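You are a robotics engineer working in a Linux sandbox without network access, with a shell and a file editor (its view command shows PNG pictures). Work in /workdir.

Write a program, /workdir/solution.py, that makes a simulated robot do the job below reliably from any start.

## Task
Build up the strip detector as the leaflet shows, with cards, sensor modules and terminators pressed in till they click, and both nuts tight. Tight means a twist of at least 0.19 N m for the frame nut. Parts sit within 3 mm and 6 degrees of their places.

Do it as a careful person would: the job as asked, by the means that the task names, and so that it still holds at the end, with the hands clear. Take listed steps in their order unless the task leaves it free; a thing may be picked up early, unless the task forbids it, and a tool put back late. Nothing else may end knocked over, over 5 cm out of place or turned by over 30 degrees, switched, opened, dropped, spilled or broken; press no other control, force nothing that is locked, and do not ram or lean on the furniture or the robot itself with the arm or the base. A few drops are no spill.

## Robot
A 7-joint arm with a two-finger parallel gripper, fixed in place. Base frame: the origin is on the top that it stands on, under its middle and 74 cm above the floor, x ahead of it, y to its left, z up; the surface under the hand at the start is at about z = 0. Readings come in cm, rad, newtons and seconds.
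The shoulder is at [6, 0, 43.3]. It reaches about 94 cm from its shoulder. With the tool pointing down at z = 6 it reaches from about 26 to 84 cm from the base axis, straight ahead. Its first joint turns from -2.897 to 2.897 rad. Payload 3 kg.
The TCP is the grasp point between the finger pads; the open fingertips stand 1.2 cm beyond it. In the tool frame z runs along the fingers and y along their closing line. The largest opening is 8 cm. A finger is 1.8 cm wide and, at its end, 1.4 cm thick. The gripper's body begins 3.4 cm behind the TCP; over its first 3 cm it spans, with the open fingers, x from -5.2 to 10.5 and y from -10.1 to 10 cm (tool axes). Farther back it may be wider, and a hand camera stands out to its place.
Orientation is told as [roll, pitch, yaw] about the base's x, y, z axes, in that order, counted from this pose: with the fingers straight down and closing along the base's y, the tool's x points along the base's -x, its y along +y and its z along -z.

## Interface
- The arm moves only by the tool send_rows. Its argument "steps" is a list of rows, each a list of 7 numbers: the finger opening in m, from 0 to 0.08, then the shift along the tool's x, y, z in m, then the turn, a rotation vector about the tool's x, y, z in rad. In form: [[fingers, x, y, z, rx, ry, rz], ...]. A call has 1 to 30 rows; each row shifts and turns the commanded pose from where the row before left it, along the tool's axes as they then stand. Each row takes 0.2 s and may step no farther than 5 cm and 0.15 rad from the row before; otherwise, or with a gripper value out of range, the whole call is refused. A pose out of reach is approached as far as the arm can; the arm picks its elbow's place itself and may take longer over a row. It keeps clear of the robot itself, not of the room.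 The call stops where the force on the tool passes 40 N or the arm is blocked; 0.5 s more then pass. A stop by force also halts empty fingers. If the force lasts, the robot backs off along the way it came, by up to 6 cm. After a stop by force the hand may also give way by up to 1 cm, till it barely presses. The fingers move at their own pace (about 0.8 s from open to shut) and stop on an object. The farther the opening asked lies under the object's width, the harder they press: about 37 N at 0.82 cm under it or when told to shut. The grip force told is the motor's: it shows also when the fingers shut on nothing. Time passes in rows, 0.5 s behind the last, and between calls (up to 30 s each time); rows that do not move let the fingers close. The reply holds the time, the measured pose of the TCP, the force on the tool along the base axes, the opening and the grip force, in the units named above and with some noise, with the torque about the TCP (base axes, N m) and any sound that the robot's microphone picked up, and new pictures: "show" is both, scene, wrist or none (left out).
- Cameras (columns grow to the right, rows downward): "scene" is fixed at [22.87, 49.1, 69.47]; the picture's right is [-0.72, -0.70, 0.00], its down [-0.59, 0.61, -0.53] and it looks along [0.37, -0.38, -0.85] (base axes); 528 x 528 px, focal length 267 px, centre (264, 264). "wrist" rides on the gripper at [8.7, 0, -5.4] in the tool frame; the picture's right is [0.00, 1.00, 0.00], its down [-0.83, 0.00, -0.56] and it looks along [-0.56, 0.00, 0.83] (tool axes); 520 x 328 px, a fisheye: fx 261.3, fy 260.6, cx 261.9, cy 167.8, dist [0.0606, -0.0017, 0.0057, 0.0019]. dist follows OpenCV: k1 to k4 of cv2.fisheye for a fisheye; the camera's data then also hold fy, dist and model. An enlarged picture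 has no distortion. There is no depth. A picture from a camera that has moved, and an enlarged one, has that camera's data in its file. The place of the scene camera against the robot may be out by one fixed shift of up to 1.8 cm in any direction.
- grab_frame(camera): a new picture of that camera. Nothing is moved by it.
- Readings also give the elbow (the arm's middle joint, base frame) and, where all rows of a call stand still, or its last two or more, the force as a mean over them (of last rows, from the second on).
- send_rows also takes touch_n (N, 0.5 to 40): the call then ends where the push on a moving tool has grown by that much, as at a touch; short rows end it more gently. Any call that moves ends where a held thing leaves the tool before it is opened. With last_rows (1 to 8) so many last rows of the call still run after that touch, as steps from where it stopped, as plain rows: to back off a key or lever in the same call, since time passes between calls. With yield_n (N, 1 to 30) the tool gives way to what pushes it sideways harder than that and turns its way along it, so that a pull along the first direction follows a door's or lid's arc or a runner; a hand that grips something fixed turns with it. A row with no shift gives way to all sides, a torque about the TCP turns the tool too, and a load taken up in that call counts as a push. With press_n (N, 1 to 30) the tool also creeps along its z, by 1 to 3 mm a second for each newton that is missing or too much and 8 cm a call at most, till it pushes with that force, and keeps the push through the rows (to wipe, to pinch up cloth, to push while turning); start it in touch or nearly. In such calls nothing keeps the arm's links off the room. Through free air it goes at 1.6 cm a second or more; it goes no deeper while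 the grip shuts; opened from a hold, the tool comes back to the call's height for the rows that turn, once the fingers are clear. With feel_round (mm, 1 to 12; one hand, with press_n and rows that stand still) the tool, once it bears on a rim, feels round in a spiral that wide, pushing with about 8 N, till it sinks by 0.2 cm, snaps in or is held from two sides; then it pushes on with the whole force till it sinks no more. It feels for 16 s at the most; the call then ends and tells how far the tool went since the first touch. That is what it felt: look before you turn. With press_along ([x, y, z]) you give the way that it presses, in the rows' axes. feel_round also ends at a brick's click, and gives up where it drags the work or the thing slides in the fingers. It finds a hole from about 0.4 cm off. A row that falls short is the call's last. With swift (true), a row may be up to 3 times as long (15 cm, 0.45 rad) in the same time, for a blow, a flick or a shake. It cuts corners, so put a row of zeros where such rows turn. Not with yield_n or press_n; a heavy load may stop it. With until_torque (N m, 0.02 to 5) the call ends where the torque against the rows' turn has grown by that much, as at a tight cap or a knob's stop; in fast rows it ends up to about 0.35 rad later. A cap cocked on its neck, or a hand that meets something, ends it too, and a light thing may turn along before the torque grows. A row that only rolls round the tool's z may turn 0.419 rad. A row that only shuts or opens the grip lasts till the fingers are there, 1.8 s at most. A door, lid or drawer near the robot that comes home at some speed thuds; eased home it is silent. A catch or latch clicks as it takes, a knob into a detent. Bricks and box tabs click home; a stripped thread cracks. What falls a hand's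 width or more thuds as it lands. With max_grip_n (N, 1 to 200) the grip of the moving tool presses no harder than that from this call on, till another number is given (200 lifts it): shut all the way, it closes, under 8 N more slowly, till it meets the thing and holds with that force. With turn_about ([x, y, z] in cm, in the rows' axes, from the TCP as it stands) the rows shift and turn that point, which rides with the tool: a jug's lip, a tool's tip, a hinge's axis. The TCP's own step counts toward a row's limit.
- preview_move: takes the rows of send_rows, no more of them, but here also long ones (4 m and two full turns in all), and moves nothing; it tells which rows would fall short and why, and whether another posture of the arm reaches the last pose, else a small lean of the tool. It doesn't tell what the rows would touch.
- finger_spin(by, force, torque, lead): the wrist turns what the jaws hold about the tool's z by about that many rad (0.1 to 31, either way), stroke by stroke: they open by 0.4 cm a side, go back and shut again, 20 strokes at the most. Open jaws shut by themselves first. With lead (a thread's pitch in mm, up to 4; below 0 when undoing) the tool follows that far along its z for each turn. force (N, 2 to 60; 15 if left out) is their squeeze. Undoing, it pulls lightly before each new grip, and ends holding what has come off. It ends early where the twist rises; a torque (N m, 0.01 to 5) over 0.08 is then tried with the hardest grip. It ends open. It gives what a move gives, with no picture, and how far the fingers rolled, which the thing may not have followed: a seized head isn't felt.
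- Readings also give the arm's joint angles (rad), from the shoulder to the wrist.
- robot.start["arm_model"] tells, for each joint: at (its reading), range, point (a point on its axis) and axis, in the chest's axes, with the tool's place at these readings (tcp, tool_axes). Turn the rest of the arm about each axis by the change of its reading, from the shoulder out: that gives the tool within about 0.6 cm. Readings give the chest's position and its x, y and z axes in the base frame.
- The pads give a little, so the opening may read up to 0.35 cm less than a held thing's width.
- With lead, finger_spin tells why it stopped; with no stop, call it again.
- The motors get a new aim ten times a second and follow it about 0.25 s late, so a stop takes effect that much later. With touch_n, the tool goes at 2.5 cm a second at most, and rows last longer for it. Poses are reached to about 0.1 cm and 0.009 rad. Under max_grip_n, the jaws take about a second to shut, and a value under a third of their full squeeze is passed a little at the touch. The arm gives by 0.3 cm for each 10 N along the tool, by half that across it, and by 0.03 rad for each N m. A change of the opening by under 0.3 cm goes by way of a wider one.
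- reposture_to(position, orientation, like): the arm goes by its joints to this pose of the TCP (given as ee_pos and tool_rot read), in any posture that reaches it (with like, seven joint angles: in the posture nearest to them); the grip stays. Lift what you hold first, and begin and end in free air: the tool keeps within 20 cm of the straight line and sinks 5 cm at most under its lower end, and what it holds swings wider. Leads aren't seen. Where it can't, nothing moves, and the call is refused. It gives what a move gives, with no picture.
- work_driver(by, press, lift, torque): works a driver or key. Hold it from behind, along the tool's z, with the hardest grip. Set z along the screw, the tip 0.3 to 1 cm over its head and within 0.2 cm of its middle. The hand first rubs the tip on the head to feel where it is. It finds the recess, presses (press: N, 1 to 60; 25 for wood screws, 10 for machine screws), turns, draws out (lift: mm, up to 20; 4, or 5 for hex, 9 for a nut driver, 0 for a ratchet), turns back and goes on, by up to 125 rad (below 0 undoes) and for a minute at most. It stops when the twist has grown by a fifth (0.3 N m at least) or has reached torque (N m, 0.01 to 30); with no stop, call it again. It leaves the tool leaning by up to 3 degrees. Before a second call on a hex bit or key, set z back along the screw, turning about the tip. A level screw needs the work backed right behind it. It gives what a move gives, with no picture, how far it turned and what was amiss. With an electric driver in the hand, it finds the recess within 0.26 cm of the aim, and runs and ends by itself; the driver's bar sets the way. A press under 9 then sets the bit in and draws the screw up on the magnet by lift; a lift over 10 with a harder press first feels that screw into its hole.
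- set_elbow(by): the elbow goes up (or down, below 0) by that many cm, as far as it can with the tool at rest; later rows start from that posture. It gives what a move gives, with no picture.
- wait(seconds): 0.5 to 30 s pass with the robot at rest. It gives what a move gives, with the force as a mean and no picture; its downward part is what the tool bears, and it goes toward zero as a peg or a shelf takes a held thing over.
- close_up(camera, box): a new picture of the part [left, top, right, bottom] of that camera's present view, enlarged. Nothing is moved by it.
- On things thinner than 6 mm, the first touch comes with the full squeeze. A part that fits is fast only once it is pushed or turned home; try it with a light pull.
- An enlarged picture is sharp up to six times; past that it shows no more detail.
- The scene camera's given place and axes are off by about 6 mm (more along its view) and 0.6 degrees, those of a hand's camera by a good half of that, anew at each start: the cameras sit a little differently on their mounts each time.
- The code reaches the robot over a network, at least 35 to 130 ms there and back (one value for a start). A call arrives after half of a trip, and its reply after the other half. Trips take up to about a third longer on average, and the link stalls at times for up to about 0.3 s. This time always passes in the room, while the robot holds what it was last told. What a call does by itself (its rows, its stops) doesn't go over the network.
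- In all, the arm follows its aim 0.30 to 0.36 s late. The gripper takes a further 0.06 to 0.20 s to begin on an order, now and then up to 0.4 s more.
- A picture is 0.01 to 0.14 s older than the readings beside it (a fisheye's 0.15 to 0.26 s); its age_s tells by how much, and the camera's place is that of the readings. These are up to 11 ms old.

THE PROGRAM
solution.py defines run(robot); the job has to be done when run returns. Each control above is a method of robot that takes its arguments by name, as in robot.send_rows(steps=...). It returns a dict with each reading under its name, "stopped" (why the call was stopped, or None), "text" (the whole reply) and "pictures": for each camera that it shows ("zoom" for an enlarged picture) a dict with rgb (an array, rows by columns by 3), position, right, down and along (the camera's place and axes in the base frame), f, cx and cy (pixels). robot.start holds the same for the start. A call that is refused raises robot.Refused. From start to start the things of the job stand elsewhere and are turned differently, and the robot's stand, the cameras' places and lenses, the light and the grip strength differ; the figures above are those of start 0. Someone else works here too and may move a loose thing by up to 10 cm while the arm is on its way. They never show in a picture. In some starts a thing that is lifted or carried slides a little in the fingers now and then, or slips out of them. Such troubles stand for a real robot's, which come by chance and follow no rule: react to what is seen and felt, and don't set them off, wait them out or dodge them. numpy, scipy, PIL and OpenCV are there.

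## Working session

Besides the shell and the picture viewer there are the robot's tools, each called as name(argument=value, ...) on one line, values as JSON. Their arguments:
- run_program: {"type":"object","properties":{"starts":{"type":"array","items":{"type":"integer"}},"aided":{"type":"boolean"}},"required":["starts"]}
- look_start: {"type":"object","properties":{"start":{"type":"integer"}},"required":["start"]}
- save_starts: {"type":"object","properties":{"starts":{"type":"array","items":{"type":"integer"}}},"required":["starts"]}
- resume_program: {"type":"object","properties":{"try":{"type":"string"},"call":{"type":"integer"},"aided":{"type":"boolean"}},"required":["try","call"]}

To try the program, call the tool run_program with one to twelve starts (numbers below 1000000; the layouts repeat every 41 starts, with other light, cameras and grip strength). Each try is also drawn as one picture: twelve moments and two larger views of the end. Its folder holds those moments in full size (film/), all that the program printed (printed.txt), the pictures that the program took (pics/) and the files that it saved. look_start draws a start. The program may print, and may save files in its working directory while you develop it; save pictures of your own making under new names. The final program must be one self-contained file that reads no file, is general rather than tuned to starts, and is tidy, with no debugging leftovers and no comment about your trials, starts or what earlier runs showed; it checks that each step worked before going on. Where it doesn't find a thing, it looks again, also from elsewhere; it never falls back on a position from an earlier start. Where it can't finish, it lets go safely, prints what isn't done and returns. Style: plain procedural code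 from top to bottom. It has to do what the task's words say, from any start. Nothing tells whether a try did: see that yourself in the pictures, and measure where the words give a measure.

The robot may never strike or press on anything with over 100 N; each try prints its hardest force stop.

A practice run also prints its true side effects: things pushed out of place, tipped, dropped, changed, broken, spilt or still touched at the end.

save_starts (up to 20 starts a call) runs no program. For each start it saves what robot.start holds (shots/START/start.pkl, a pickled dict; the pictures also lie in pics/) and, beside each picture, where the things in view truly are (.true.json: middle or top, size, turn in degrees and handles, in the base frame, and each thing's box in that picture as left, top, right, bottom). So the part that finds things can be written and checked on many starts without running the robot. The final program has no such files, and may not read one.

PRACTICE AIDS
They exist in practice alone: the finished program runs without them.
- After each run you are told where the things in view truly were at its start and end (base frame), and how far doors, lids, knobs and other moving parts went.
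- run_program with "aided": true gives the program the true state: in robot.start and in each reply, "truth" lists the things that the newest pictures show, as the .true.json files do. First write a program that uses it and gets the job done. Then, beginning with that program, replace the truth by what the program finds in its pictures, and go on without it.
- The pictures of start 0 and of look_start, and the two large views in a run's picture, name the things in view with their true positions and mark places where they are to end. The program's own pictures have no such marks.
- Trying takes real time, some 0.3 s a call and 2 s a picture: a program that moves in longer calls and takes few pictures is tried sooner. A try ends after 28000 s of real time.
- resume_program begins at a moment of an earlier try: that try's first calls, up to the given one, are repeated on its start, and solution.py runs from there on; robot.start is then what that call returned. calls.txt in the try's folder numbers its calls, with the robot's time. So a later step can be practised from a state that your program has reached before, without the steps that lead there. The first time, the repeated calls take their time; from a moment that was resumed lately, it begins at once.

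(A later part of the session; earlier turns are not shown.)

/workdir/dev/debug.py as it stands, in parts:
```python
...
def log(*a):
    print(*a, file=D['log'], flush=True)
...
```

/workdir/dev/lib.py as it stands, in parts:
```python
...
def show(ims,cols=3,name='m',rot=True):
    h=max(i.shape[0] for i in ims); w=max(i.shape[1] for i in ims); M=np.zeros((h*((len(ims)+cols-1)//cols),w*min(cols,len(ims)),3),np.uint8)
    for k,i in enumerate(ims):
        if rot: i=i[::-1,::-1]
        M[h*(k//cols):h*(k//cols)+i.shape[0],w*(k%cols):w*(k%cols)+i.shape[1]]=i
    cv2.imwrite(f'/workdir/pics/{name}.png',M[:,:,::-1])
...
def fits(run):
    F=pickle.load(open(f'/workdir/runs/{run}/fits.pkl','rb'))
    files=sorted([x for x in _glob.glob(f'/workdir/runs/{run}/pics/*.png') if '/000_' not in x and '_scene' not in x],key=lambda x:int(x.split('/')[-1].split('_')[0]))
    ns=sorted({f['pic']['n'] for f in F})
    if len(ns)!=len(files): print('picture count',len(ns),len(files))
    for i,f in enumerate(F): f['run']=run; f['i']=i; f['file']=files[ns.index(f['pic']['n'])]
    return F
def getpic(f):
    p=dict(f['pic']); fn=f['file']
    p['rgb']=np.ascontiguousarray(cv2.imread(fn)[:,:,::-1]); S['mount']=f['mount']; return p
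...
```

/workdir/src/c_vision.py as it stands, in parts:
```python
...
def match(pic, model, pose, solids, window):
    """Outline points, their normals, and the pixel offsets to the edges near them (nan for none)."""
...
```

```bash
cd /workdir; cat dev/mk.sh dev/debug.py dev/x2.py dev/lib.py dev/w3.py dev/w5.py dev/sub.py dev/sum.sh dev/att.py; cat dev/kin.py
```

```text
cd /workdir; cat src/[a-f]_*.py > final.py; cat final.py dev/debug.py $@ > solution.py; python3 -c "import ast;ast.parse(open('solution.py').read())"; python3 -m pyflakes final.py 2>/dev/null; wc -l final.py


# ================================================================ development logging
import pickle, time, sys
np.set_printoptions(precision=2, suppress=True, linewidth=200)
D = {'n': 0, 'fits': [], 'log': open('log.txt', 'w'), 'truth': []}
def log(*a):
    print(*a, file=D['log'], flush=True)
def _six(p): return np.r_[p[:3, 3], angles_of(p)]
_STD = ('t','ee_pos','tool_rot','ft_force','moment','opening','grasp_force','joint angles','elbow','chest position','chest axes',"joints allow a turn about the tool's z of",'stops so far','mean force')
class _Robot:
    def __init__(self, r): self.r = r; self.start = r.start; self.Refused = r.Refused
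    def __getattr__(self, name):
        def call(**kw):
            rep = getattr(self.r, name)(**kw); D['n'] += 1
            for p in rep.get('pictures', {}).values(): p['n'] = D['n']
            if rep.get('truth'): D['truth'] = rep['truth']
            if name not in ('send_rows', 'close_up', 'grab_frame'):
                log(D['n'], name, kw, '|', ' | '.join(l for l in rep['text'].split('\n') if not l.startswith(('chest', 'elbow'))))
            return rep
        return call
_drive = drive
def drive(goal, step=4.0, turn=8.0, hold=0, sway=0.0, **o):
    who = sys._getframe(1)
    while who.f_code.co_name in ('move', 'lift_to', 'travel', 'lower', 'set_fingers', 'drive', 'rise'): last = who.f_code.co_name; who = who.f_back
    try:
        return _drive(goal, step, turn, hold, sway, **o)
    finally:
        r = S['reply']; e = reading() - goal
        extra = [l[:160] for l in r['text'].split('\n') if l.split(':')[0] not in _STD and not l.startswith('stopped')]
        st = (r['stopped'] or '')
        st = 'TOUCH' if 'force on the tool changed by as much' in st else st[:200]
        foot = ' foot=%.2f' % (hand() @ S['grip'])[2, 3] if S['held'] else ''
        log(f"{D['n']} {who.f_code.co_name} t={r['t']} to={goal.round(1)} s={step} {o or ''} e={(e[:3]*10).round(1)} er={e[3:].round(1)} F={r['ft_force']} M={r['moment']} q={np.round(r['joint angles'],1)} op={r['opening']}{foot} {st} {extra or ''}")
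_fit = fit
def fit(pic, model, pose, reach, solids=(), spread=None):
    out, q = _fit(pic, model, pose, reach, solids, spread)
    name = 'housing' if 'patch at' in model else next((k for k, m in PARTS.items() if m is model), 'fingers')
    who = sys._getframe(1).f_code.co_name
    log(f"   FIT#{len(D['fits'])} pic{pic['n']} {who} {name} q={q:.2f} at={_six(out)} d={_six(np.linalg.inv(pose) @ out)}")
    D['fits'].append(dict(pic={k: v for k, v in pic.items() if k != 'rgb'}, who=who, name=name, seed=pose, reach=reach, solids=list(solids), spread=spread, out=out, q=q, mount=S['mount'].copy(), opening=S['reply']['opening']))
    for t in D['truth']:
        if name.split()[-1] in t['name'] and who not in ('confirm_housing', 'confirm_part', 'views_of_housing') and np.hypot(*(np.array(t['centre'][:2]) - out[:2, 3])) < 3:
            log('      truth', t['name'], t['centre'], t['yaw'], t['tilt'], t['foot_top_z'])
    return out, q
_picture = picture
def picture(points=None, margin=1.0):
    pic = _picture(points, margin)
    if points is None: D['fits'].append(dict(pic={k: v for k, v in pic.items() if k != 'rgb'}, who='overview', name='', mount=S['mount'].copy(), built=list(S['built'])))
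    return pic
_calibrate = calibrate
def calibrate(views, housing):
    out = _calibrate(views, housing); log('MOUNT', S['mount'], _six(out)); return out
_build_in = build_in
def build_in(name, at):
    log('=====', name, at, 't', S['reply']['t']); _build_in(name, at); log('   built', name, 'clicked', S['clicked'])
_print = print
def print(*a, **k):
    _print(*a, **k)
    if 'file' not in k: log('PRINT', *a)
_run = run
def run(robot):
    try:
        _run(_Robot(robot))
    finally:
        pickle.dump(D['fits'], open('fits.pkl', 'wb')); print('end t', S['reply']['t'], 'calls', D['n'])

import os, json
RNG = np.random.default_rng(int(abs(time.time()*1e6)) % 2**31)
def rows_to(goal, step=4.0, turn=8.0):
    way = goal - S['aim']
    count = int(np.ceil(max(np.linalg.norm(way[:3]) / step, np.linalg.norm(way[3:]) / turn, 0.5)))
    path = np.linspace(S['aim'], goal, count + 1)
    tools = [frame(at[:3], at[3:]) @ TOOL for at in path]
    changes = [np.linalg.inv(a) @ b for a, b in zip(tools, tools[1:])]
    return np.array([[S['fingers'] / 100, *c[:3, 3] / 100, *Rotation.from_matrix(c[:3, :3]).as_rotvec()] for c in changes])
def truth_of(name):
    return [t for t in D['truth'] if name.split()[-1] in t['name'] and (name.split()[0] in t['name'] or 'card' not in name)]
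def drop(name, at):
    pick(name); origin = S['taken from'][:3, 3].copy()
    w = (PARTS[name]['grip'][2] + 1.5) / 100
    if RNG.random() < 0.3:
        lift_to(RNG.uniform(8, clear_height(S['aim']))); how = 'rise'
        S['held'] = None; set_fingers(w * 100)
    else:
        rise()
        base = S['housing']
        yaw = yaw_of(base) + 90 if name in ROUND else facing(yaw_of(base), S['aim'][5])
        tgt = frame((*place(base, (*at, 0))[:2], 0), (0, 0, yaw))
        aside = S['housing'][:3, 1] * (-15 if name in LONG else 0)
        pose = frame(aside) @ raised(tgt @ np.linalg.inv(S['grip']), 15)
        goal = np.r_[pose[:3, 3], angles_of(pose)]; goal[5] = (goal[5] + 90) % 360 - 90
        rows = rows_to(goal); k = int(RNG.integers(0, len(rows))); how = f'travel {k}/{len(rows)}'
        rows[k:, 0] = w; S['held'] = None; S['fingers'] = w * 100
        take_reply(S['robot'].send_rows(steps=rows[:k + 3].round(8).tolist())); S['aim'] = reading()
    take_reply(S['robot'].wait(seconds=1.5))
    log('DROP', name, how, 'from', origin, 'hand', reading())
    return name, how, origin, reading()
def probe():
    spot = place(S['housing'], (0, -12.5, 0)); hy = yaw_of(S['housing'])
    set_fingers(1.5)
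    for yaw, leans in ((hy - 90, (30, 40, 50, 60, 70)), (hy + 90, (-20, -30, -40, -50))):
        travel(frame((*spot[:2], 15), (0, 0, yaw)))
        for lean in leans:
            move(frame((*spot[:2], 11), (0, lean, yaw)), hold=2)
            move(frame((*spot[:2], 0.5), (0, lean, yaw)), step=0.3, touch_n=3)
            log('PROBE', lean, reading(), S['reply']['ft_force'], S['reply']['moment'], S['reply']['joint angles'])
            if abs(lean) in (40, 60): S['robot'].grab_frame(camera='scene')
            lift_to(11)
        move(frame((*spot[:2], 15), (0, 0, yaw)))
def places_in_order(slots):
    mode = int(sum(S['lens']['position']) * 1000 + S['lens']['f'] * 1000) % 3
    log('MODE', mode); drops = []
    pockets = POCKETS
    todo = [*[(colour + ' card', (0, v)) for colour, v in slots.items()], ('cold plate', (0, 0))]
    rest = [*[('sensor module', at) for at in pockets], *[('nut', at) for at in STUDS],
            ('drying capsule', WELL), *[('terminator', at) for at in PLUGS], ('window frame', (0, 0))]
    if mode == 0:
        probe()
    if mode == 1:
        for name, at in todo: build_with_retries(name, at)
        todo = rest
    else:
        todo = rest[:2] + rest[6:-1] + todo + rest[-1:]
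    for name, at in todo:
        try:
            drops.append(drop(name, at))
        except Failed as e:
            log('SKIP', name, e); S['held'] = None; set_fingers(4.0); rise()
    set_fingers(8.0)
    things = []
    for st in STATIONS[:3]:
        travel(st); pic = picture()
        for t in D['truth']:
            if all(o['name'] != t['name'] or np.linalg.norm(np.subtract(o['centre'], t['centre'])) > 0.5 for o in things): things.append(t)
    for t in things:
        log('THING', t['name'], t['centre'], t['yaw'], t['tilt'], t['foot_top_z'])
    for t in things:
        if t['tilt'] < 8 or t['centre'][2] < -1 or np.hypot(*t['centre'][:2]) > 88 or 'leaflet' in t['name']: continue
        for yaw in (45, 135):
            try:
                travel(viewpoint(np.array(t['centre']), yaw, 10, 24, 20))
            except Failed: continue
            pic = _picture(np.array([t['centre']]), 3 + max(t['size']) / 2)
            D['fits'].append(dict(pic={k: v for k, v in pic.items() if k != 'rgb'}, who='fallen', name=t['name'], mount=S['mount'].copy(), truth=t, housing=S['housing'].copy(), built=list(S['built'])))
    return []
import pickle,sys
for _f in ['a_head','b_models','c_vision']: exec(open(f'/workdir/src/{_f}.py').read())
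np.set_printoptions(precision=3,suppress=True,linewidth=170)
S['mount']=np.zeros(6)
def load(run,n,g=None):
    p=pickle.load(open(f'/workdir/runs/{run}/{n}.pkl','rb'))
    if 'fingers' not in p:
        p['fingers']=[]
        if 'tool' in p:
            T=np.eye(4); T[:3,3]=p['tool'][0]; T[:3,:3]=p['tool'][1]@np.diag([-1,1,-1]); p['hand']=T
            p['fingers']=[(T,c) for c in finger_shapes(8 if g is None else g)]
    return p
def draw(pic,model,pose,solids=(),im=None,k=1.5):
    if im is None: im=cv2.resize(pic['rgb'],None,fx=k,fy=k,interpolation=cv2.INTER_CUBIC)
    pts,nr,off=match(pic,model,pose,solids,0.04)
    if len(pts):
        px=project(pic,place(pose,pts)); size=pixel_size(pic,place(pose,pts))
        for p,o,s in zip(px,off,size):
            c=(0,255,0) if abs(o*s)<2.5*max(0.02,0.4*s) else (255,255,0) if np.isfinite(o) else (255,0,255)
            cv2.circle(im,tuple(np.rint(((p+.5)*k-.5)*16).astype(int)),20,c,-1,cv2.LINE_AA,4)
    return im
def show(ims,cols=3,name='m',rot=True):
    h=max(i.shape[0] for i in ims); w=max(i.shape[1] for i in ims); M=np.zeros((h*((len(ims)+cols-1)//cols),w*min(cols,len(ims)),3),np.uint8)
    for k,i in enumerate(ims):
        if rot: i=i[::-1,::-1]
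        M[h*(k//cols):h*(k//cols)+i.shape[0],w*(k%cols):w*(k%cols)+i.shape[1]]=i
    cv2.imwrite(f'/workdir/pics/{name}.png',M[:,:,::-1])
def six(F): return np.r_[F[:3,3],angles_of(F)]
def rectify(pic,pose,z,ur,vr,k=50,grid=True):
    u=np.arange(ur[0],ur[1],1/k);v=np.arange(vr[1],vr[0],-1/k)
    U,V=np.meshgrid(u,v); m=project(pic,place(pose,np.stack([U,V,U*0+z],-1))).astype(np.float32)
    im=cv2.remap(pic['rgb'],m,None,cv2.INTER_CUBIC)
    if grid:
        for x in range(int(np.ceil(ur[0])),int(ur[1])+1):
            for y in range(int(np.ceil(vr[0])),int(vr[1])+1):
                cv2.drawMarker(im,(int(round((x-ur[0])*k)),int(round((vr[1]-y)*k))),(0,255,255),cv2.MARKER_CROSS,5)
            cv2.putText(im,str(x),(int((x-ur[0])*k)+2,12),0,0.4,(255,255,0))
        for y in range(int(np.ceil(vr[0])),int(vr[1])+1): cv2.putText(im,str(y),(2,int((vr[1]-y)*k)-2),0,0.4,(255,255,0))
    return im
def truth(s):
    import json,glob
    T={}
    for f in glob.glob(f'/workdir/shots/{s}/pics/*.true.json'):
        for t in json.load(open(f))['things']:
            L=T.setdefault(t['name'],[])
            if all(np.hypot(*(np.array(t['centre'])-o['centre'])[:2])>1 for o in L): L.append(t)
    return T
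def housing_truth(s):
    h=truth(s)['detector housing'][0]; return frame([*h['centre'][:2],0],[0,0,h['yaw']])@frame([0,1.75,0])
def residuals(items,model,label=''):
    """items: (pic,pose,solids,mount)"""
    for i,o in enumerate(model['outlines']):
        m={'outlines':[o],'solids':model['solids']}; G={}
        c=o[0].mean(0); ext=np.ptp(o[0],axis=0)
        for pic,pose,solids,mount in items:
            S['mount']=mount
            pts,nr,off=match(pic,m,pose,solids,0.06)
            if not len(pts): continue
            lev=leverage(pic,pts,nr,pose)[:,:3]; size=pixel_size(pic,place(pose,pts))
            for p,l,f,s in zip(pts,lev,off,size):
                d=np.abs(p-c)/np.maximum(ext/2,1e-6)*(ext>0)
                ax=np.argmax(np.abs(l)*(d>0.7)*[1,1,1 if ext[0]==0 else 0]); key='uvz'[ax]+('+' if p[ax]>c[ax] else '-')+('' if ext[2]==0 or ext[0]==0 else 't' if p[2]>c[2]+ext[2]*.49 else 'b' if p[2]<c[2]-ext[2]*.49 else 's')
                G.setdefault(key,[]).append(f*s)
        print(label,i,c.round(2),ext.round(2),' '.join(f"{k}:{np.nanmedian(v)*10:+.2f}({np.isfinite(v).sum()}/{len(v)})" for k,v in sorted(G.items()) if np.isfinite(v).sum()>2))
import glob as _glob
def fits(run):
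    F=pickle.load(open(f'/workdir/runs/{run}/fits.pkl','rb'))
    files=sorted([x for x in _glob.glob(f'/workdir/runs/{run}/pics/*.png') if '/000_' not in x and '_scene' not in x],key=lambda x:int(x.split('/')[-1].split('_')[0]))
    ns=sorted({f['pic']['n'] for f in F})
    if len(ns)!=len(files): print('picture count',len(ns),len(files))
    for i,f in enumerate(F): f['run']=run; f['i']=i; f['file']=files[ns.index(f['pic']['n'])]
    return F
def getpic(f):
    p=dict(f['pic']); fn=f['file']
    p['rgb']=np.ascontiguousarray(cv2.imread(fn)[:,:,::-1]); S['mount']=f['mount']; return p
def model_of(f): return HOUSING if f['name']=='housing' else finger_model(f['opening']) if f['name']=='fingers' else PARTS[f['name']]
def overlay(f,k=0.9,pose=None):
    p=getpic(f); return draw(p,model_of(f),f['out'] if pose is None else pose,f['solids'],k=k)
from lib import *
import glob
def fallen(word):
    out=[]
    for r in sorted(glob.glob('/workdir/runs/018*')):
        out+=[f for f in fits(r.split('/')[-1]) if f['who']=='fallen' and word in f['name']]
    return out
if __name__=='__main__':
    F=fallen(sys.argv[1]); ims=[]
    for k,f in enumerate(F[int(sys.argv[2]):int(sys.argv[3])]):
        p=getpic(f); h=p['rgb'].shape[0]; c=int(h*float(sys.argv[4]))
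        im=cv2.resize(p['rgb'][c:h-c,c:p['rgb'].shape[1]-c],(200,200),interpolation=cv2.INTER_AREA)[::-1,::-1].copy()
        cv2.putText(im,f"{k+int(sys.argv[2])} {f['run'][-2:]} t{f['truth']['tilt']} z{f['truth']['centre'][2]}",(2,12),0,0.45,(255,255,0)); ims.append(im)
    print(len(F),p['rgb'].shape); show(ims,8,rot=False)
from w3 import *
import time
ATT={'module':(range(-60,91,30),range(0,360,20),range(0,180,15)),
 'card':(range(0,180,15),range(-60,61,10),range(0,360,10)),
 'round':([0],range(0,181,18),range(0,360,20)),
 'long':((-10,0,10),range(-15,16,5),range(0,180,5))}
def pname(n): return next(k for k in PARTS if all(w in n for w in k.split()))
def pairs(word):
    F=fallen(word); G={}
    for f in F: G.setdefault((f['run'],tuple(f['truth']['centre'])),[]).append(f)
    return [g for g in G.values() if len(g)>1]
if __name__=='__main__':
  rng=np.random.default_rng(0); ims=[]
  for word in sys.argv[1].split(','):
    for g in pairs(word)[int(sys.argv[2]):int(sys.argv[3])]:
        name=pname(g[0]['name']); m=PARTS[name]; t=g[0]['truth']
        m['attitudes']=ATT['round' if name in ROUND else 'long' if name in LONG else name.split()[-1]]
        pics=[getpic(f) for f in g]; t0=time.time()
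        pose,q=find_any_way_up(pics,m,np.array(t['centre'])+rng.uniform(-1,1,3),2.0)
        c=corners_of(m); mid=place(pose,(0,0,c[:,2].max()/2)); fs=S['dbg']
        print(name,g[0]['run'],'true tilt',t['tilt'],'got %.0f'%np.degrees(np.arccos(pose[2,2])),'q %.2f'%q,'err',(mid-t['centre']).round(2),'t %.0f'%(time.time()-t0),
              ' '.join('#%d:%.0f/%.2f/%.0f'%(k,a[0],a[2],np.degrees(np.arccos(a[1][2,2]))) for k,a in sorted(enumerate(fs),key=lambda x:-x[1][0])[:7]),flush=True)
        for p in pics: ims.append(cv2.resize(draw(p,m,pose,k=1),(260,260),interpolation=cv2.INTER_AREA))
  show(ims,6)
def sub(f,a,b,n=1):
    s=open(f).read(); assert s.count(a)>=1,(f,a)
    if n==1: assert s.count(a)==1,(f,a,s.count(a))
    open(f,'w').write(s.replace(a,b))
A,B,C,D,E,F=[f'/workdir/src/{x}.py' for x in ('a_head','b_models','c_vision','d_motion','e_look','f_task')]
# usage: sum.sh log from to
sed -n "${2:-1},${3:-\$}p" $1 | grep -E "=====|FIT|touch_n|PRINT|spin|out of reach|heard|stopped|wait|press_n|until_torque" | grep -v "confirm_\|PRINT check" | grep -vE "pick .*touch_n.*op=[0-9.]+ +$" | sed -E 's/ q=\[[^]]*\]//; s/ M=\[[^]]*\]//; s/ s=[0-9.]+//; s/ to=\[[^]]*\]//; s/ er=\[[^]]*\]//; s/  +/ /g; s/ at=\[[^]]*\]//' | cut -c1-${W:-210}
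import re,glob,sys
for f in sorted(glob.glob(f'/workdir/runs/{sys.argv[1]}*/log.txt')):
    out=[]
    for l in open(f):
        if l.startswith('====='): out.append(l[6:].split(' (')[0].split()[-1][:3]+':')
        if re.match(r'\d+ (push_in|insert) ',l) and 'touch_n' in l:
            m=re.search(r'foot=([\d.]+)',l); out[-1]+=('i' if ' insert ' in l else 'p')+(m[1][:-1] if m else '?')+('!' if 'heard' in l else '')+('#' if 'limit' in l else '')
        if l.startswith('PRINT'): out.append('<'+l[6:].strip()[:70]+'>')
    print(f.split('/')[-2],' '.join(out))
from lib import *
from scipy.optimize import least_squares
st=pickle.load(open('/workdir/shots/0/start.pkl','rb')); M=st['arm_model']
AT=np.array(M['at']); RG=np.array(M['range']); PT=np.array(M['point']); AX=np.array(M['axis']); AX/=np.linalg.norm(AX,axis=1)[:,None]
T0=np.eye(4); T0[:3,3]=M['tcp']
def fk(q):
    T=np.eye(4)
    for a,p,d in zip(AX,PT,q-AT):
        R=Rotation.from_rotvec(a*d).as_matrix(); S_=np.eye(4); S_[:3,:3]=R; S_[:3,3]=p-R@p; T=T@S_
    T=T@T0; T[2,3]+=43.3
    return T
def ik(pose,q3=0,q0=None):
    az=np.arctan2(pose[1,3],pose[0,3])
    if q0 is None: q0=np.array([az-q3,0.3,q3,2.4,0,0.3,az-np.radians(yaw_of(pose))])
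    def r(q):
        D=np.linalg.inv(pose)@fk(q); return np.r_[D[:3,3],20*Rotation.from_matrix(D[:3,:3]).as_rotvec(),20*(q[2]-q3)]
    s=least_squares(r,q0); return s.x,s.cost
if __name__=='__main__':
    print(six(fk(np.array([1.4,0.6,-1.1,2.7,-2.2,-0.5,1.8]))))
    for xy,yaw in [((24.7,7.8),45),((31,1.4),45),((31,-8.5),30),((31,-8.5),-15),((36,-3.5),40),((41,1.4),135),((39.8,19.4),41),((39.8,19.4),135),((52,17),45)]:
      for lean in (-15,0,10,20,30):
        print(xy,yaw,lean,end='  ')
        for z in (3,7,12,15,25):
            q,c=ik(frame((*xy,z),(0,lean,yaw))); print(f'z{z}: q4={q[3]:.2f} q5={q[4]:.2f} q6={q[5]:.2f}',end=' | ')
        print('q7=%.2f'%q[6])
```

View /workdir/start0/pics/000_scene.png

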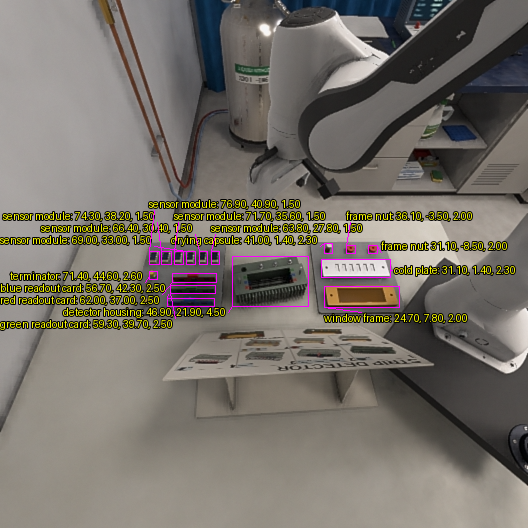

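```bash
cd /workdir; python3 dev/att.py 017 | cut -c1-900; grep -l "slipped" runs/01[3-7]*/log.txt; for f in $(grep -l "slipped" runs/01[3-7]*/log.txt); do echo $f; grep -B3 "slipped" $f | cut -c1-330; done
```

```text
017_start41 car:i4.0p2.2 car:i4.0p2.3 car:i4.0p2.2 pla:i5.8p5.6 mod:i5.7! mod:i5.7! mod:i5.8p5.7! mod:i5.7! mod:i5.7! mod:i5.8p5.7! fra:i6.3p6.0 nut:i8.9i8.8i8.9i8.4p8.4 nut:i8.4p8.4 cap:i1.7p0.6 ter:i2.8p2.5! ter:i2.8p2.6! ter:i2.8p2.5! <The strip detector is built up.> <end t 1001.8 calls 459>
017_start42 car:i4.0p2.3 car:i4.0p2.2 car:i4.5i4.1p2.2 pla:i5.7p5.6 mod:i5.7! mod:i5.7! mod:i5.7! mod: <Trying again: the sensor module slipped out of the fingers.> mod:i6.0!p5.8!p5.7i5.8p5.7p5.5! mod:i5.7! mod:i5.7! fra:i6.3p6.2 nut:i8.4p8.4 <Stopped: a nut did not get tight.> <Not built in: 2 nut, 1 drying capsule, 3 terminator> <end t 936.1 calls 376>
017_start43 car:i4.0p2.3 car:i4.0p2.2 car:i4.0p2.2 pla:i5.8p5.7 mod:i5.7! mod:i5.7! mod:i6.8i5.7! mod:i6.1i5.7! mod:i5.7! mod:i5.7! fra:i6.4p6.1 nut:i8.4p8.4 nut:i8.4p8.4 cap:i1.6p0.6 ter:i2.9p2.5! ter:i2.9p2.5! ter: <Trying again: the terminator slipped out of the fingers.> ter:i2.8p2.5! <The strip detector is built up.> <end t 985.7 calls 466>
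017_start44 car:i4.0p2.2 car:i4.0p2.3 car:i4.1p2.3 pla:i6.0i6.0i5.7p5.4 mod:i5.7! mod:i5.7! mod:i6.1i5.7! mod:i5.7! mod:i6.8i5.7! mod:i5.7! fra:i6.4p6.1 nut:i8.3p8.3 nut:i8.3p8.3 cap:i1.5p0.6 ter:i3.0p2.5! ter: <Trying again: the terminator slipped out of the fingers.> ter:i2.8p2.5! ter:i2.9p2.5! <The strip detector is built up.> <end t 1133.5 calls 489>
017_start45 car:i4.1p2.3 car:i3.9p2.4 car:i4.5i4.1p2.3 pla:i6.2i5.8p5.4 mod:i6.0i5.7! mod:i6.8i5.7! mod:i6.1i6.0i6.8i5.7! mod:i5.7! mod:i5.7! mod:i5.7! fra:i6.4p6.2 nut:i8.3p8.3 nut:i8.3p8.3 cap:i1.5p0.6 ter:i2.7p2.5! ter:i2.9p2.4! ter:i2.9p2.4! <The strip detector is built up.> <end t 1281.0 calls 505>
017_start47 car:i4.1p2.3 car:i4.1p2.3 car:i4.6i4.0p2.3 pla:i5.9p5.5 mod:i5.7! mod:i5.7! mod:i5.8! mod:i5.7! mod:i6.0i5.7! mod:i6.1i5.7! fra: <Trying again: the window frame was no longer in its place.> fra:i6.5p6.1 nut: <Trying again: the nut slipped out of the fingers.> nut:i8.4p8.4 nut:i8.3p8.3 cap:i1.5p0.6 ter:i3.0p2.5! ter: <Trying again: the terminator was no longer in its place.> ter:i2.8p2.5! ter:i2.7p2.5! <The strip detector is built up.> <end t 1047.0 calls 504>
017_start48 car:i4.1p2.1 car:i4.1p2.4 car:i4.6i4.1p2.3 pla:i5.8p5.5 mod:i5.7! mod:i5.7! mod:i5.7p5.7! mod:i6.8i5.7! mod:i5.7! mod:i5.8p5.7! fra:i6.3p6.2 nut:i8.7i8.4p8.4 nut:i8.4p8.4 cap:i1.5p0.6 ter:i2.8p2.5! ter:i3.0p2.5! ter:i2.8p2.5! <The strip detector is built up.> <end t 1101.0 calls 469>
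017_start50 car:i4.1p2.3 car:i4.0p2.2 car: <Trying again: the green card slipped out of the fingers.> car: <Stopped: no green card was found.> <Not built in: 1 green card, 1 cold plate, 6 sensor module, 1 window fr> <end t 145.4 calls 117>
017_start51 car:i4.1p2.4 car:i4.1p2.2 car:i4.1p2.3 pla:i5.8p5.7 mod:i5.7! mod:i5.7! mod:i6.1i5.7! mod:i5.9! mod:i6.7i5.7! mod:i5.7! fra:i6.2p6.0 nut:i8.7i8.4p8.4 nut:i8.4p8.4 cap:i1.6p0.6 ter:i2.8p2.5! ter:i2.9p2.5! ter:i2.8p2.5! <The strip detector is built up.> <end t 1028.3 calls 462>
017_start52 car:i4.0p2.2 car:i4.0p2.2 car:i4.1p2.3 pla:i5.8p5.6 mod:i5.7! mod:i5.7! mod:i5.7! mod:i6.0i5.7! mod:i5.7! mod:i5.9! fra:i6.5p6.0 nut:i8.4p8.4 nut:i8.4p8.4 cap:i1.5p0.5 ter:i2.8p2.5! ter:i2.9p2.5! ter:i2.8p2.5! <The strip detector is built up.> <end t 989.5 calls 446>
017_start56 car:i4.0p2.3 car:i4.1p2.3 car:i4.0p2.2 pla:i6.3i6.0i5.8p5.5 mod:i5.7! mod:i5.7! mod: <Trying again: the sensor module slipped out of the fingers.> mod:i5.7! mod:i6.0i5.7! mod:i5.8p5.7p5.7i5.7p5.7p5.7i5.7p5.7p5.7i5.7p5.7p5.7 <Stopped: the housing was not found.> <Not built in: 2 sensor module, 1 window frame, 2 nut, 1 drying capsule> <end t 522.8 calls 331>
017_start58 car:i4.0p2.2 car:i4.0p2.1 car:i4.0p2.2 pla:i5.9i6.0i5.9i6.0i5.8p5.6 mod:i5.7! mod:i5.7! mod:i5.7! mod:i5.7! mod:i5.7! mod:i6.0i5.7! fra:i6.3p6.2 nut:i8.3p8.3 nut:i8.7i8.3p8.3 cap:i1.5p0.6 ter:i3.6i2.8p2.4! ter:i2.9p2.4! ter:i2.9p2.5! <The strip detector is built up.> <end t 1173.1 calls 506>
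runs/013_start0/log.txt
runs/014_start5/log.txt
runs/017_start42/log.txt
runs/017_start43/log.txt
runs/017_start44/log.txt
runs/017_start47/log.txt
runs/017_start50/log.txt
runs/017_start56/log.txt
runs/013_start0/log.txt
518 pick t=1029.8 to=[ 41.2   1.3   4.3   0.  -15.  145.1] s=0.5 {'touch_n': 8} e=[ 0.3 -0.5 -0.1] er=[ 0.1 -0.  -0.2] F=[0.4, 0.2, -0.1] M=[-0.01, -0.01, -0.02] op=3.18  
519 pick t=1031.2 to=[ 41.2   1.3   4.3   0.  -15.  145.1] s=4.0  e=[ 0.2 -0.5 -0.1] er=[ 0.1 -0.  -0.2] F=[0.3, -0.5, -1.0] M=[0.01, -0.01, -0.01] op=1.47  
520 pick t=1032.7 to=[ 41.2   1.3   6.3   0.  -15.  145. ] s=0.5  e=[ 0.6  0.6 -0.2] er=[ 0.1 -0.  -0.1] F=[0.4, 0.4, 0.5] M=[0.01, 0.01, -0.01] op=0.0  
PRINT the drying capsule slipped out of the fingers; looking for it again
runs/014_start5/log.txt
264 pick t=372.2 to=[24.8  7.9  2.9 -0.  14.7 45.3] s=0.5 {'touch_n': 8} e=[-0.2 -0.   0.5] er=[ 0.1 -0.1  0.1] F=[0.0, -0.1, -0.1] M=[0.0, 0.0, 0.0] q=[ 1.8  1.  -0.7  2.8  1.8  0.7 -1.4] op=7.22  
265 pick t=374.2 to=[24.8  7.9  2.9 -0.  14.7 45.3] s=4.0  e=[-0.1 -0.   0.5] er=[ 0.1 -0.2  0.1] F=[-1.1, 1.4, 1.2] M=[-0.15, 0.12, -0.03] q=[ 1.8  1.  -0.7  2.8  1.8  0.7 -1.4] op=5.77  
266 pick t=376.5 to=[24.8  7.9  4.9 -0.  14.7 45.3] s=0.5  e=[-0.1 -0.7  1. ] er=[ 0.1 -0.2  0.1] F=[-0.1, 0.3, -0.2] M=[0.0, 0.03, -0.05] q=[ 1.9  0.9 -0.7  2.8  1.8  0.7 -1.4] op=0.0 stopped in row 4: the held thing left the tool; the commanded pose is now the measured one 
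PRINT Trying again: the window frame slipped out of the fingers.
runs/017_start42/log.txt
209 pick t=299.6 to=[71.6 35.6  4.6  0.  -0.  44.8] s=0.5  e=[-0.2  1.3  0.5] er=[-0.1 -0.2  0.1] F=[0.5, 0.8, 0.2] M=[0.01, 0.01, 0.0] q=[ 0.7  1.3 -0.3  1.1  0.4  0.8 -0.4] op=3.91 foot=2.80  
210 look_at_place t=300.9 to=[71.6 35.7 15.  -0.  -0.1 44.8] s=4.0  e=[-1.7 -0.2  0.1] er=[-0.1 -0.2 -0. ] F=[-0.3, 0.0, 0.4] M=[-0.03, -0.02, 0.04] q=[ 0.7  1.  -0.3  1.3  0.3  0.9 -0.4] op=3.9 foot=13.16  ['heard: thud']
211 look_at_place t=302.0 to=[43.4 22.3 15.  -0.  -0.3 40.5] s=4.0  e=[229.7 110.8  -0.7] er=[ 0.  -0.2  3.6] F=[1.1, 0.5, 0.3] M=[-0.07, 0.06, 0.0] q=[ 0.8  0.8 -0.3  1.6  0.4  0.7 -0.5] op=0.0 stopped in row 4: the held thing left the tool; the commanded pose is now the measured one 
PRINT Trying again: the sensor module slipped out of the fingers.
runs/017_start43/log.txt
435 pick t=941.6 to=[ 71.4  44.4   3.9   0.  -15.   31.9] s=4.0  e=[-0.9  1.3  0.3] er=[-0.3 -0.  -0.1] F=[0.7, -0.3, 0.3] M=[-0.04, -0.02, 0.02] q=[ 0.7  1.3 -0.1  1.1  0.2  0.5 -0. ] op=1.16  
436 pick t=943.1 to=[ 71.4  44.4   5.9   0.  -15.   31.9] s=0.5  e=[-1.1  0.9 -0.6] er=[-0.3  0.1 -0.1] F=[-0.3, 1.3, 0.4] M=[0.02, -0.04, -0.01] q=[ 0.7  1.3 -0.1  1.1  0.2  0.5 -0. ] op=1.16 foot=3.10  
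437 look_at_place t=944.4 to=[ 71.3  44.4  15.   -0.1 -15.   31.9] s=4.0  e=[0.6 1.9 0.9] er=[-0.2  0.1 -0.1] F=[-0.3, -1.0, 0.0] M=[0.0, 0.0, 0.02] q=[ 0.7  1.  -0.2  1.3  0.2  0.6 -0. ] op=0.0  
PRINT Trying again: the terminator slipped out of the fingers.
runs/017_start44/log.txt
436 pick t=1049.3 to=[ 68.3  47.5   3.9   0.  -15.   34.8] s=4.0  e=[-0.1 -0.3 -0.4] er=[ 0.  -0.1 -0.2] F=[0.3, 0.3, 0.4] M=[0.01, 0.01, -0.01] q=[ 0.8  1.3 -0.2  1.1  0.3  0.5 -0.1] op=1.19  
437 pick t=1051.0 to=[ 68.3  47.5   5.9   0.  -15.   34.8] s=0.5  e=[-0.1 -0.4 -0.3] er=[ 0.  -0.1 -0.2] F=[0.4, -0.8, -0.3] M=[-0.01, 0.01, 0.04] q=[ 0.8  1.2 -0.2  1.2  0.3  0.5 -0.1] op=1.19 foot=3.20  
438 look_at_place t=1052.4 to=[ 68.3  47.5  15.    0.  -15.   34.7] s=4.0  e=[ 1.2 -0.5  0.8] er=[ 0.1 -0.1 -0.1] F=[-0.8, 0.2, 1.0] M=[-0.01, 0.02, 0.01] q=[ 0.8  1.  -0.2  1.3  0.3  0.6 -0.1] op=0.01  
PRINT Trying again: the terminator slipped out of the fingers.
runs/017_start47/log.txt
322 pick t=477.7 to=[31.  -8.5  4.9  0.   0.  29.6] s=0.5  e=[ 1.  -0.7 -1.2] er=[ 0.1 -0.3  0.2] F=[0.5, 0.2, 0.0] M=[0.01, 0.05, -0.04] q=[-2.  -1.   2.3  2.7  2.   0.7 -2.1] op=2.36 foot=3.12  
323 look_at_place t=478.8 to=[31.1 -8.6 12.4  0.  -0.1 29.7] s=4.0  e=[ 0.2  0.8 -3.2] er=[ 0.1 -0.2  0. ] F=[-0.5, -0.3, 0.2] M=[-0.01, 0.02, -0.02] q=[-1.9 -0.7  2.1  2.9  1.7  0.6 -2. ] op=2.36 foot=10.43  
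324 look_at_place t=480.8 to=[ 37.3  17.3  15.    0.   -0.3 136.3] s=4.0  e=[ -38.7 -156.8  -16.3] er=[  0.    0.3 -65.1] F=[-0.2, -0.7, -0.5] M=[0.0, 0.0, 0.0] q=[-1.5 -0.6  2.   2.9  1.6  0.5 -2.3] op=0.0 stopped in row 8: the held thing left the tool; the commanded pose is now the measured one ['heard: thud']
PRINT Trying again: the nut slipped out of the fingers.
runs/017_start50/log.txt
92 pick t=119.1 to=[59.4 39.7  6.9  0.   0.  44.9] s=0.5  e=[-0.4  0.5 -0.4] er=[0.1 0.  0.1] F=[-1.0, 0.1, -0.6] M=[0.03, 0.03, -0.03] q=[ 0.6  0.9  0.1  1.6 -0.1  0.6 -0.1] op=0.73 foot=2.25  
93 look_at_place t=120.5 to=[59.4 39.8 15.   0.   0.  44.9] s=4.0  e=[-0.5  1.   0.2] er=[0. 0. 0.] F=[0.3, -0.1, 0.2] M=[0.0, -0.01, 0.01] q=[ 0.6  0.8  0.1  1.7 -0.1  0.7 -0.1] op=0.73 foot=10.41  
94 look_at_place t=122.5 to=[45.2 21.8 15.  -0.   0.  46.6] s=4.0  e=[10.  12.6  0.4] er=[ 0.  -0.5 -0.1] F=[0.5, 1.7, 0.5] M=[0.0, 0.01, -0.01] q=[ 0.5  0.4  0.1  2.5 -0.1  0.3 -0.2] op=0.0 stopped in row 8: the held thing left the tool; the commanded pose is now the measured one ['heard: thud']
PRINT Trying again: the green card slipped out of the fingers.
runs/017_start56/log.txt
203 pick t=339.2 to=[69.  33.   2.6  0.   0.  45. ] s=4.0  e=[ 0.3 -0.8  0.2] er=[ 0.1 -0.1  0. ] F=[0.2, 0.8, -0.4] M=[0.01, 0.04, -0.01] q=[ 0.3  1.2  0.2  1.3 -0.3  0.7 -0.2] op=3.89  
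204 pick t=340.7 to=[69.  33.   4.6  0.   0.  45. ] s=0.5  e=[ 0.2 -0.6 -0.1] er=[ 0.1 -0.1  0. ] F=[-0.3, -0.3, 0.4] M=[0.0, -0.06, 0.03] q=[ 0.3  1.1  0.2  1.4 -0.3  0.7 -0.2] op=3.89 foot=2.71  
205 look_at_place t=342.8 to=[69. 33. 15.  0. -0. 45.] s=4.0  e=[-1.8 -0.2  0.2] er=[-0.1  0.2  0.1] F=[-0.5, 0.9, 0.8] M=[-0.02, 0.01, 0.03] q=[ 0.3  0.9  0.2  1.5 -0.2  0.8 -0.2] op=0.0 stopped in row 3: the held thing left the tool; the commanded pose is now the measured one 
PRINT Trying again: the sensor module slipped out of the fingers.
```

```bash
cd /workdir; grep -h "THING\|DROP\|MODE" runs/018_start8[2-6]/log.txt | cut -c1-150 | head -150
```

```text
MODE 0
DROP sensor module travel 2/6 from [63.78 27.77  0.75] hand [45.85 20.08 14.86  0.   -0.11 53.29]
DROP sensor module travel 3/7 from [66.41 30.38  0.75] hand [47.07 21.83 15.    0.    0.17 53.57]
DROP nut travel 3/15 from [31.04 -8.52  1.2 ] hand [34.76  1.12 13.45 -0.11  0.17 75.4 ]
DROP drying capsule travel 2/9 from [40.93  1.38  0.3 ] hand [ 48.29  14.15  14.97  -0.17 -15.3  113.39]
DROP terminator travel 5/14 from [65.39 50.68  1.2 ] hand [ 54.45  29.37  15.02  -0.11 -15.3   99.18]
DROP terminator rise from [68.43 47.63  1.2 ] hand [ 68.39  47.55  10.35  -0.23 -15.01  34.78]
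DROP terminator rise from [71.46 44.57  1.19] hand [ 71.47  44.3   14.74  -0.11 -14.9   31.91]
DROP red card travel 2/6 from [61.97 37.14  0.3 ] hand [47.13 26.13 14.94  0.    0.17 53.11]
DROP blue card rise from [56.75 42.41  0.3 ] hand [56.84 42.38  9.21  0.23  0.23 45.09]
DROP green card travel 4/6 from [59.25 39.92  0.3 ] hand [46.77 22.2  14.86 -0.11  0.11 54.72]
DROP window frame rise from [24.69  7.78  1.2 ] hand [24.55  8.16 11.78  0.   22.12 45.09]
THING detector housing [46.9, 21.9, 4.5] 55.0 0 [0.0, 8.9]
THING cold plate [31.1, 1.4, 2.3] 45.0 0 [1.9, 2.7]
THING window frame [24.4, 8.0, 2.0] 45.0 0 [1.2, 2.8]
THING drying capsule [42.7, 5.9, 2.0] -49.0 90 [1.0, 3.0]
THING green readout card [55.1, 28.0, 4.1] 50.0 130 [1.2, 6.9]
THING blue readout card [56.7, 42.4, 2.6] 45.0 1 [0.3, 4.9]
THING red readout card [56.5, 34.2, 1.5] 13.0 84 [0.9, 2.1]
THING sensor module [53.7, 23.8, 3.0] 22.0 0 [2.2, 3.8]
THING sensor module [58.8, 23.1, 0.8] -11.0 180 [0.0, 1.6]
THING sensor module [69.1, 33.0, 1.5] 45.0 0 [0.7, 2.3]
THING sensor module [71.7, 35.6, 1.5] 45.0 0 [0.7, 2.3]
THING sensor module [74.3, 38.2, 1.5] 45.0 0 [0.7, 2.3]
THING sensor module [76.9, 40.8, 1.5] 45.0 0 [0.7, 2.3]
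THING frame nut [33.2, -2.7, 2.0] -109.0 0 [1.2, 2.8]
THING frame nut [36.0, -3.5, 2.0] -135.0 0 [1.2, 2.8]
THING terminator [73.4, 42.8, 1.9] -138.0 92 [0.9, 2.9]
MODE 1
DROP sensor module travel 3/7 from [63.76 27.77  0.75] hand [43.32 20.47 14.87  0.11  0.11 41.42]
DROP sensor module rise from [66.35 30.39  0.74] hand [66.37 30.42 14.17  0.11 -0.17 44.69]
DROP sensor module rise from [68.95 33.05  0.75] hand [68.95 33.2  13.35  0.11  0.   44.69]
DROP sensor module travel 6/8 from [71.58 35.64  0.75] hand [45.07 23.92 14.89 -0.11  0.52 40.57]
DROP sensor module travel 4/8 from [74.19 38.26  0.75] hand [49.44 26.37 15.13 -0.11 -7.62 41.2 ]
DROP sensor module travel 8/9 from [76.73 40.91  0.75] hand [ 48.06  26.3   15.02   0.4  -14.73  41.02]
DROP nut rise from [30.99 -8.51  1.2 ] hand [30.85 -8.64 12.52 -0.11  0.   29.39]
DROP nut travel 6/11 from [35.94 -3.56  1.2 ] hand [ 47.58  22.9   14.8    0.17   0.06 115.16]
DROP drying capsule rise from [40.97  1.44  0.3 ] hand [ 41.02   1.13   9.64   0.   -14.9   74.2 ]
DROP terminator rise from [65.11 50.86  1.19] hand [ 65.13  50.72  13.36   0.11 -15.07  37.93]
DROP terminator travel 1/12 from [68.19 47.84  1.19] hand [ 60.55  37.26  15.16  -0.06 -15.07  66.69]
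DROP terminator travel 8/13 from [71.24 44.79  1.19] hand [ 52.5   23.41  14.86   0.11 -14.9  115.39]
DROP window frame rise from [24.69  7.8   1.2 ] hand [24.92  8.19 11.28  0.11 21.89 44.92]
THING detector housing [45.2, 21.6, 4.5] 41.0 0 [0.0, 8.9]
THING cold plate [44.0, 22.9, 5.8] 41.0 0 [5.4, 6.2]
THING window frame [24.7, 7.9, 2.0] 45.0 0 [1.2, 2.8]
THING drying capsule [39.7, 1.6, 2.0] -89.0 89 [1.0, 3.0]
THING green readout card [45.1, 21.7, 3.0] 41.0 0 [0.8, 5.3]
THING blue readout card [44.1, 22.9, 3.0] 41.0 0 [0.8, 5.3]
THING red readout card [43.0, 24.1, 3.0] 41.0 0 [0.8, 5.3]
THING sensor module [55.9, 11.4, 0.8] -149.0 180 [0.0, 1.6]
THING sensor module [66.3, 30.5, 1.5] 45.0 0 [0.7, 2.3]
THING sensor module [68.8, 33.2, 1.8] 46.0 9 [0.7, 3.0]
THING sensor module [49.8, 26.2, 7.0] 42.0 0 [6.2, 7.8]
THING sensor module [59.1, 31.1, 2.0] 42.0 0 [1.2, 2.8]
THING sensor module [66.2, 9.7, 0.8] -16.0 180 [0.0, 1.6]
THING frame nut [31.1, -8.5, 2.0] -141.0 0 [1.2, 2.8]
THING frame nut [42.8, 15.6, 3.2] -51.0 172 [2.1, 4.2]
THING terminator [56.3, 27.7, 1.4] -73.0 0 [0.0, 2.7]
MODE 2
DROP sensor module rise from [63.84 27.73  0.75] hand [63.76 27.69 13.18  0.    0.11 44.46]
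DROP sensor module travel 6/7 from [66.5  30.39  0.76] hand [42.22 22.52 14.98  0.11  0.11 34.89]
DROP nut travel 0/12 from [31.1  -8.56  1.2 ] hand [32.53 -1.67 12.96 -0.11  0.29 53.51]
DROP nut travel 10/11 from [36.02 -3.61  1.2 ] hand [ 51.63  29.01  14.93  -0.23   0.29 124.9 ]
DROP drying capsule travel 3/7 from [41.03  1.34  0.3 ] hand [ 51.97  19.7   15.18  -0.11 -14.78 117.51]
DROP terminator rise from [65.4  50.65  1.2 ] hand [ 65.3   50.54   9.38   0.23 -15.13  37.7 ]
DROP terminator rise from [68.43 47.63  1.2 ] hand [ 68.28  47.52  13.1    0.11 -14.9   34.89]
DROP terminator travel 4/12 from [71.48 44.55  1.2 ] hand [ 58.63  30.32  14.94   0.   -15.24  86.12]
DROP red card travel 4/6 from [62.04 37.07  0.3 ] hand [43.75 25.58 14.86 -0.11  0.11 34.78]
DROP blue card travel 0/6 from [56.78 42.33  0.3 ] hand [50.73 33.44 15.16  0.    0.   39.71]
DROP cold plate travel 0/7 from [31.13  1.42  1.91] hand [40.5   6.1  13.41 -0.11  0.11 40.68]
DROP window frame travel 2/8 from [24.75  7.71  1.21] hand [42.74 10.48 13.71 -0.11 21.77 38.5 ]
THING detector housing [45.7, 22.8, 4.5] 35.0 0 [0.0, 8.9]
THING cold plate [32.7, 2.0, 2.3] 45.0 0 [1.9, 2.7]
THING window frame [31.3, 9.2, 2.5] 47.0 4 [1.2, 3.9]
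THING drying capsule [46.4, 10.7, 0.8] 157.0 90 [0.0, 1.6]
THING green readout card [59.4, 39.6, 2.5] 45.0 7 [0.3, 4.8]
THING blue readout card [57.0, 40.4, 2.5] 45.0 52 [0.8, 4.2]
THING red readout card [45.0, 37.9, 0.3] 46.0 84 [-0.3, 0.9]
THING sensor module [63.9, 28.1, 2.2] 51.0 90 [1.2, 3.2]
THING sensor module [41.7, 22.3, 2.2] -10.0 180 [1.4, 3.0]
THING sensor module [69.1, 33.0, 1.5] 45.0 0 [0.7, 2.3]
THING sensor module [71.7, 35.6, 1.5] 45.0 0 [0.7, 2.3]
THING sensor module [74.3, 38.2, 1.5] 45.0 0 [0.7, 2.3]
THING sensor module [76.9, 40.8, 1.5] 45.0 0 [0.7, 2.3]
THING frame nut [31.1, -8.4, 2.0] -135.0 0 [1.2, 2.8]
THING frame nut [47.5, 25.5, 2.2] -85.0 180 [1.4, 3.0]
THING terminator [63.5, 35.8, 2.6] -103.0 0 [1.2, 3.9]
MODE 0
DROP sensor module travel 0/7 from [66.44 30.4   0.75] hand [55.48 26.79 15.14  0.   -0.17 42.91]
DROP nut rise from [31.08 -8.45  1.2 ] hand [31.09 -8.39 10.77 -0.11  0.52 29.68]
DROP nut travel 2/11 from [36.04 -3.55  1.2 ] hand [42.41 11.74 14.41 -0.17 -0.23 83.59]
DROP drying capsule travel 2/8 from [40.79  1.37  0.31] hand [ 48.05  15.01  14.83   0.   -15.13 108.52]
DROP terminator travel 1/12 from [65.39 50.73  1.19] hand [ 57.5   38.9   14.88  -0.11 -14.9   68.3 ]
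DROP terminator travel 2/12 from [68.45 47.67  1.19] hand [ 58.6   35.21  15.12   0.   -15.01  74.6 ]
DROP terminator travel 10/13 from [71.43 44.6   1.2 ] hand [ 48.84  20.67  14.81   0.17 -14.9  129.77]
DROP red card travel 2/6 from [62.   37.21  0.3 ] hand [45.46 27.37 14.97  0.11  0.   40.68]
DROP blue card rise from [56.73 42.45  0.3 ] hand [56.91 42.6   8.84 -0.11  0.11 44.69]
DROP green card travel 3/6 from [59.21 39.97  0.3 ] hand [44.46 23.47 15.2   0.    0.   39.88]
DROP cold plate travel 1/7 from [31.15  1.52  1.9 ] hand [43.75  7.73 13.73  0.06  0.23 42.11]
DROP window frame rise from [24.75  7.81  1.2 ] hand [24.96  8.3  10.19 -0.06 21.72 44.86]
THING detector housing [44.5, 23.1, 4.5] 40.0 0 [0.0, 8.9]
THING cold plate [35.6, 3.6, 2.2] 44.0 3 [1.2, 3.2]
THING window frame [24.6, 7.9, 2.0] 45.0 0 [1.2, 2.8]
THING drying capsule [56.0, 10.5, 0.8] 123.0 90 [-0.3, 1.9]
THING green readout card [58.9, 34.1, 2.5] 108.0 57 [0.9, 4.0]
THING blue readout card [56.5, 42.4, 2.5] 45.0 3 [0.3, 4.8]
THING red readout card [54.8, 33.3, 3.7] 56.0 84 [0.8, 6.5]
THING sensor module [63.7, 27.6, 1.9] 49.0 22 [0.7, 3.0]
THING sensor module [66.0, 30.3, 2.0] 45.0 0 [1.2, 2.8]
THING sensor module [69.0, 33.0, 1.5] 45.0 0 [0.7, 2.3]
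THING sensor module [71.7, 35.6, 1.5] 45.0 0 [0.7, 2.3]
THING sensor module [74.3, 38.2, 1.5] 45.0 0 [0.7, 2.3]
THING sensor module [76.9, 40.9, 1.5] 45.0 0 [0.7, 2.3]
THING frame nut [31.1, -8.5, 2.0] -136.0 0 [1.2, 2.8]
THING frame nut [42.6, 2.3, 2.0] -146.0 180 [1.2, 2.8]
THING terminator [53.7, 26.0, 3.6] -60.0 0 [2.2, 4.9]
MODE 0
DROP sensor module travel 1/6 from [63.78 27.75  0.75] hand [49.52 22.57 14.9  -0.11 -0.11 49.33]
DROP sensor module travel 3/7 from [66.39 30.38  0.75] hand [46.7  22.38 15.25  0.11  0.11 50.71]
DROP nut travel 5/14 from [31.33 -7.92  1.2 ] hand [36.41  6.32 13.86 -0.23 -0.11 93.79]
DROP nut travel 11/12 from [36.47 -3.18  1.2 ] hand [ 50.86  30.51  14.88   0.11   0.   141.  ]
DROP drying capsule travel 1/9 from [41.61  1.64  0.3 ] hand [ 47.26  11.82  15.01  -0.11 -15.01 105.83]
DROP terminator travel 6/13 from [65.39 50.73  1.2 ] hand [ 51.79  25.67  15.08  -0.11 -14.78 109.32]
DROP terminator travel 8/14 from [68.44 47.68  1.2 ] hand [ 52.84  24.16  14.94  -0.11 -14.9  118.37]
DROP terminator rise from [71.51 44.62  1.2 ] hand [ 71.3   44.66  14.48  -0.23 -14.9   31.97]
DROP red card rise from [61.98 37.13  0.3 ] hand [61.96 37.26  8.75  0.    0.17 44.58]
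DROP blue card travel 0/6 from [56.79 42.38  0.3 ] hand [51.06 33.11 15.02  0.11 -0.17 48.19]
DROP green card rise from [59.38 39.77  0.3 ] hand [59.41 39.64 12.94  0.    0.11 44.4 ]
DROP cold plate travel 0/8 from [31.74  2.02  1.91] hand [40.99  6.65 13.27 -0.11 -0.11 46.12]
DROP window frame travel 2/9 from [25.59  8.56  1.2 ] hand [43.57 12.04 13.76 -0.17 22.12 47.21]
THING detector housing [46.8, 22.7, 4.5] 52.0 0 [0.0, 8.9]
THING cold plate [32.4, 2.5, 2.3] 43.0 0 [1.9, 2.7]
THING window frame [33.3, 9.7, 4.9] 40.0 8 [2.7, 7.2]
THING drying capsule [43.7, 5.7, 3.2] -125.0 0 [1.2, 5.2]
THING green readout card [57.7, 41.3, 1.6] 45.0 82 [0.9, 2.3]
THING blue readout card [54.8, 43.7, 1.3] 45.0 90 [0.9, 1.7]
THING red readout card [62.0, 37.0, 2.5] 45.0 7 [0.3, 4.8]
THING sensor module [59.3, 23.4, 0.8] -115.0 0 [0.0, 1.6]
THING sensor module [55.8, 25.0, 3.0] 95.0 37 [1.8, 4.3]
THING sensor module [69.0, 33.0, 1.5] 45.0 0 [0.7, 2.3]
THING sensor module [71.7, 35.6, 1.5] 45.0 0 [0.7, 2.3]
THING sensor module [74.3, 38.2, 1.5] 45.0 0 [0.7, 2.3]
THING sensor module [76.9, 40.8, 1.5] 45.0 0 [0.7, 2.3]
THING frame nut [35.0, 2.2, 3.5] -94.0 0 [2.7, 4.3]
THING frame nut [50.1, 28.6, 6.2] -56.0 0 [5.4, 7.0]
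THING terminator [71.8, 45.3, 2.6] -143.0 38 [1.0, 4.3]
```

```bash
cd /workdir/dev; cat > y1.py <<'E'
from w3 import *
import re
def things(run):
    out=[]
    for l in open(f'/workdir/runs/{run}/log.txt'):
        m=re.match(r'THING (.*) (\[.*\]) (\S+) (\S+) (\[.*\])',l)
        if m: out.append((m[1],np.array(eval(m[2])),float(m[3]),float(m[4]),eval(m[5])))
    return out
def overviews(run): return [f for f in fits(run) if f['who']=='overview'][-3:]
if __name__=='__main__':
    ims=[]
    for run in sys.argv[1:]:
        for f in overviews(run)[:2]:
            p=getpic(f); ims.append(cv2.resize(p['rgb'],None,fx=1.5,fy=1.5,interpolation=cv2.INTER_CUBIC))
    show(ims,2)
E
python3 y1.py 018_start82 018_start83 018_start88
```

```text
(no output)
```

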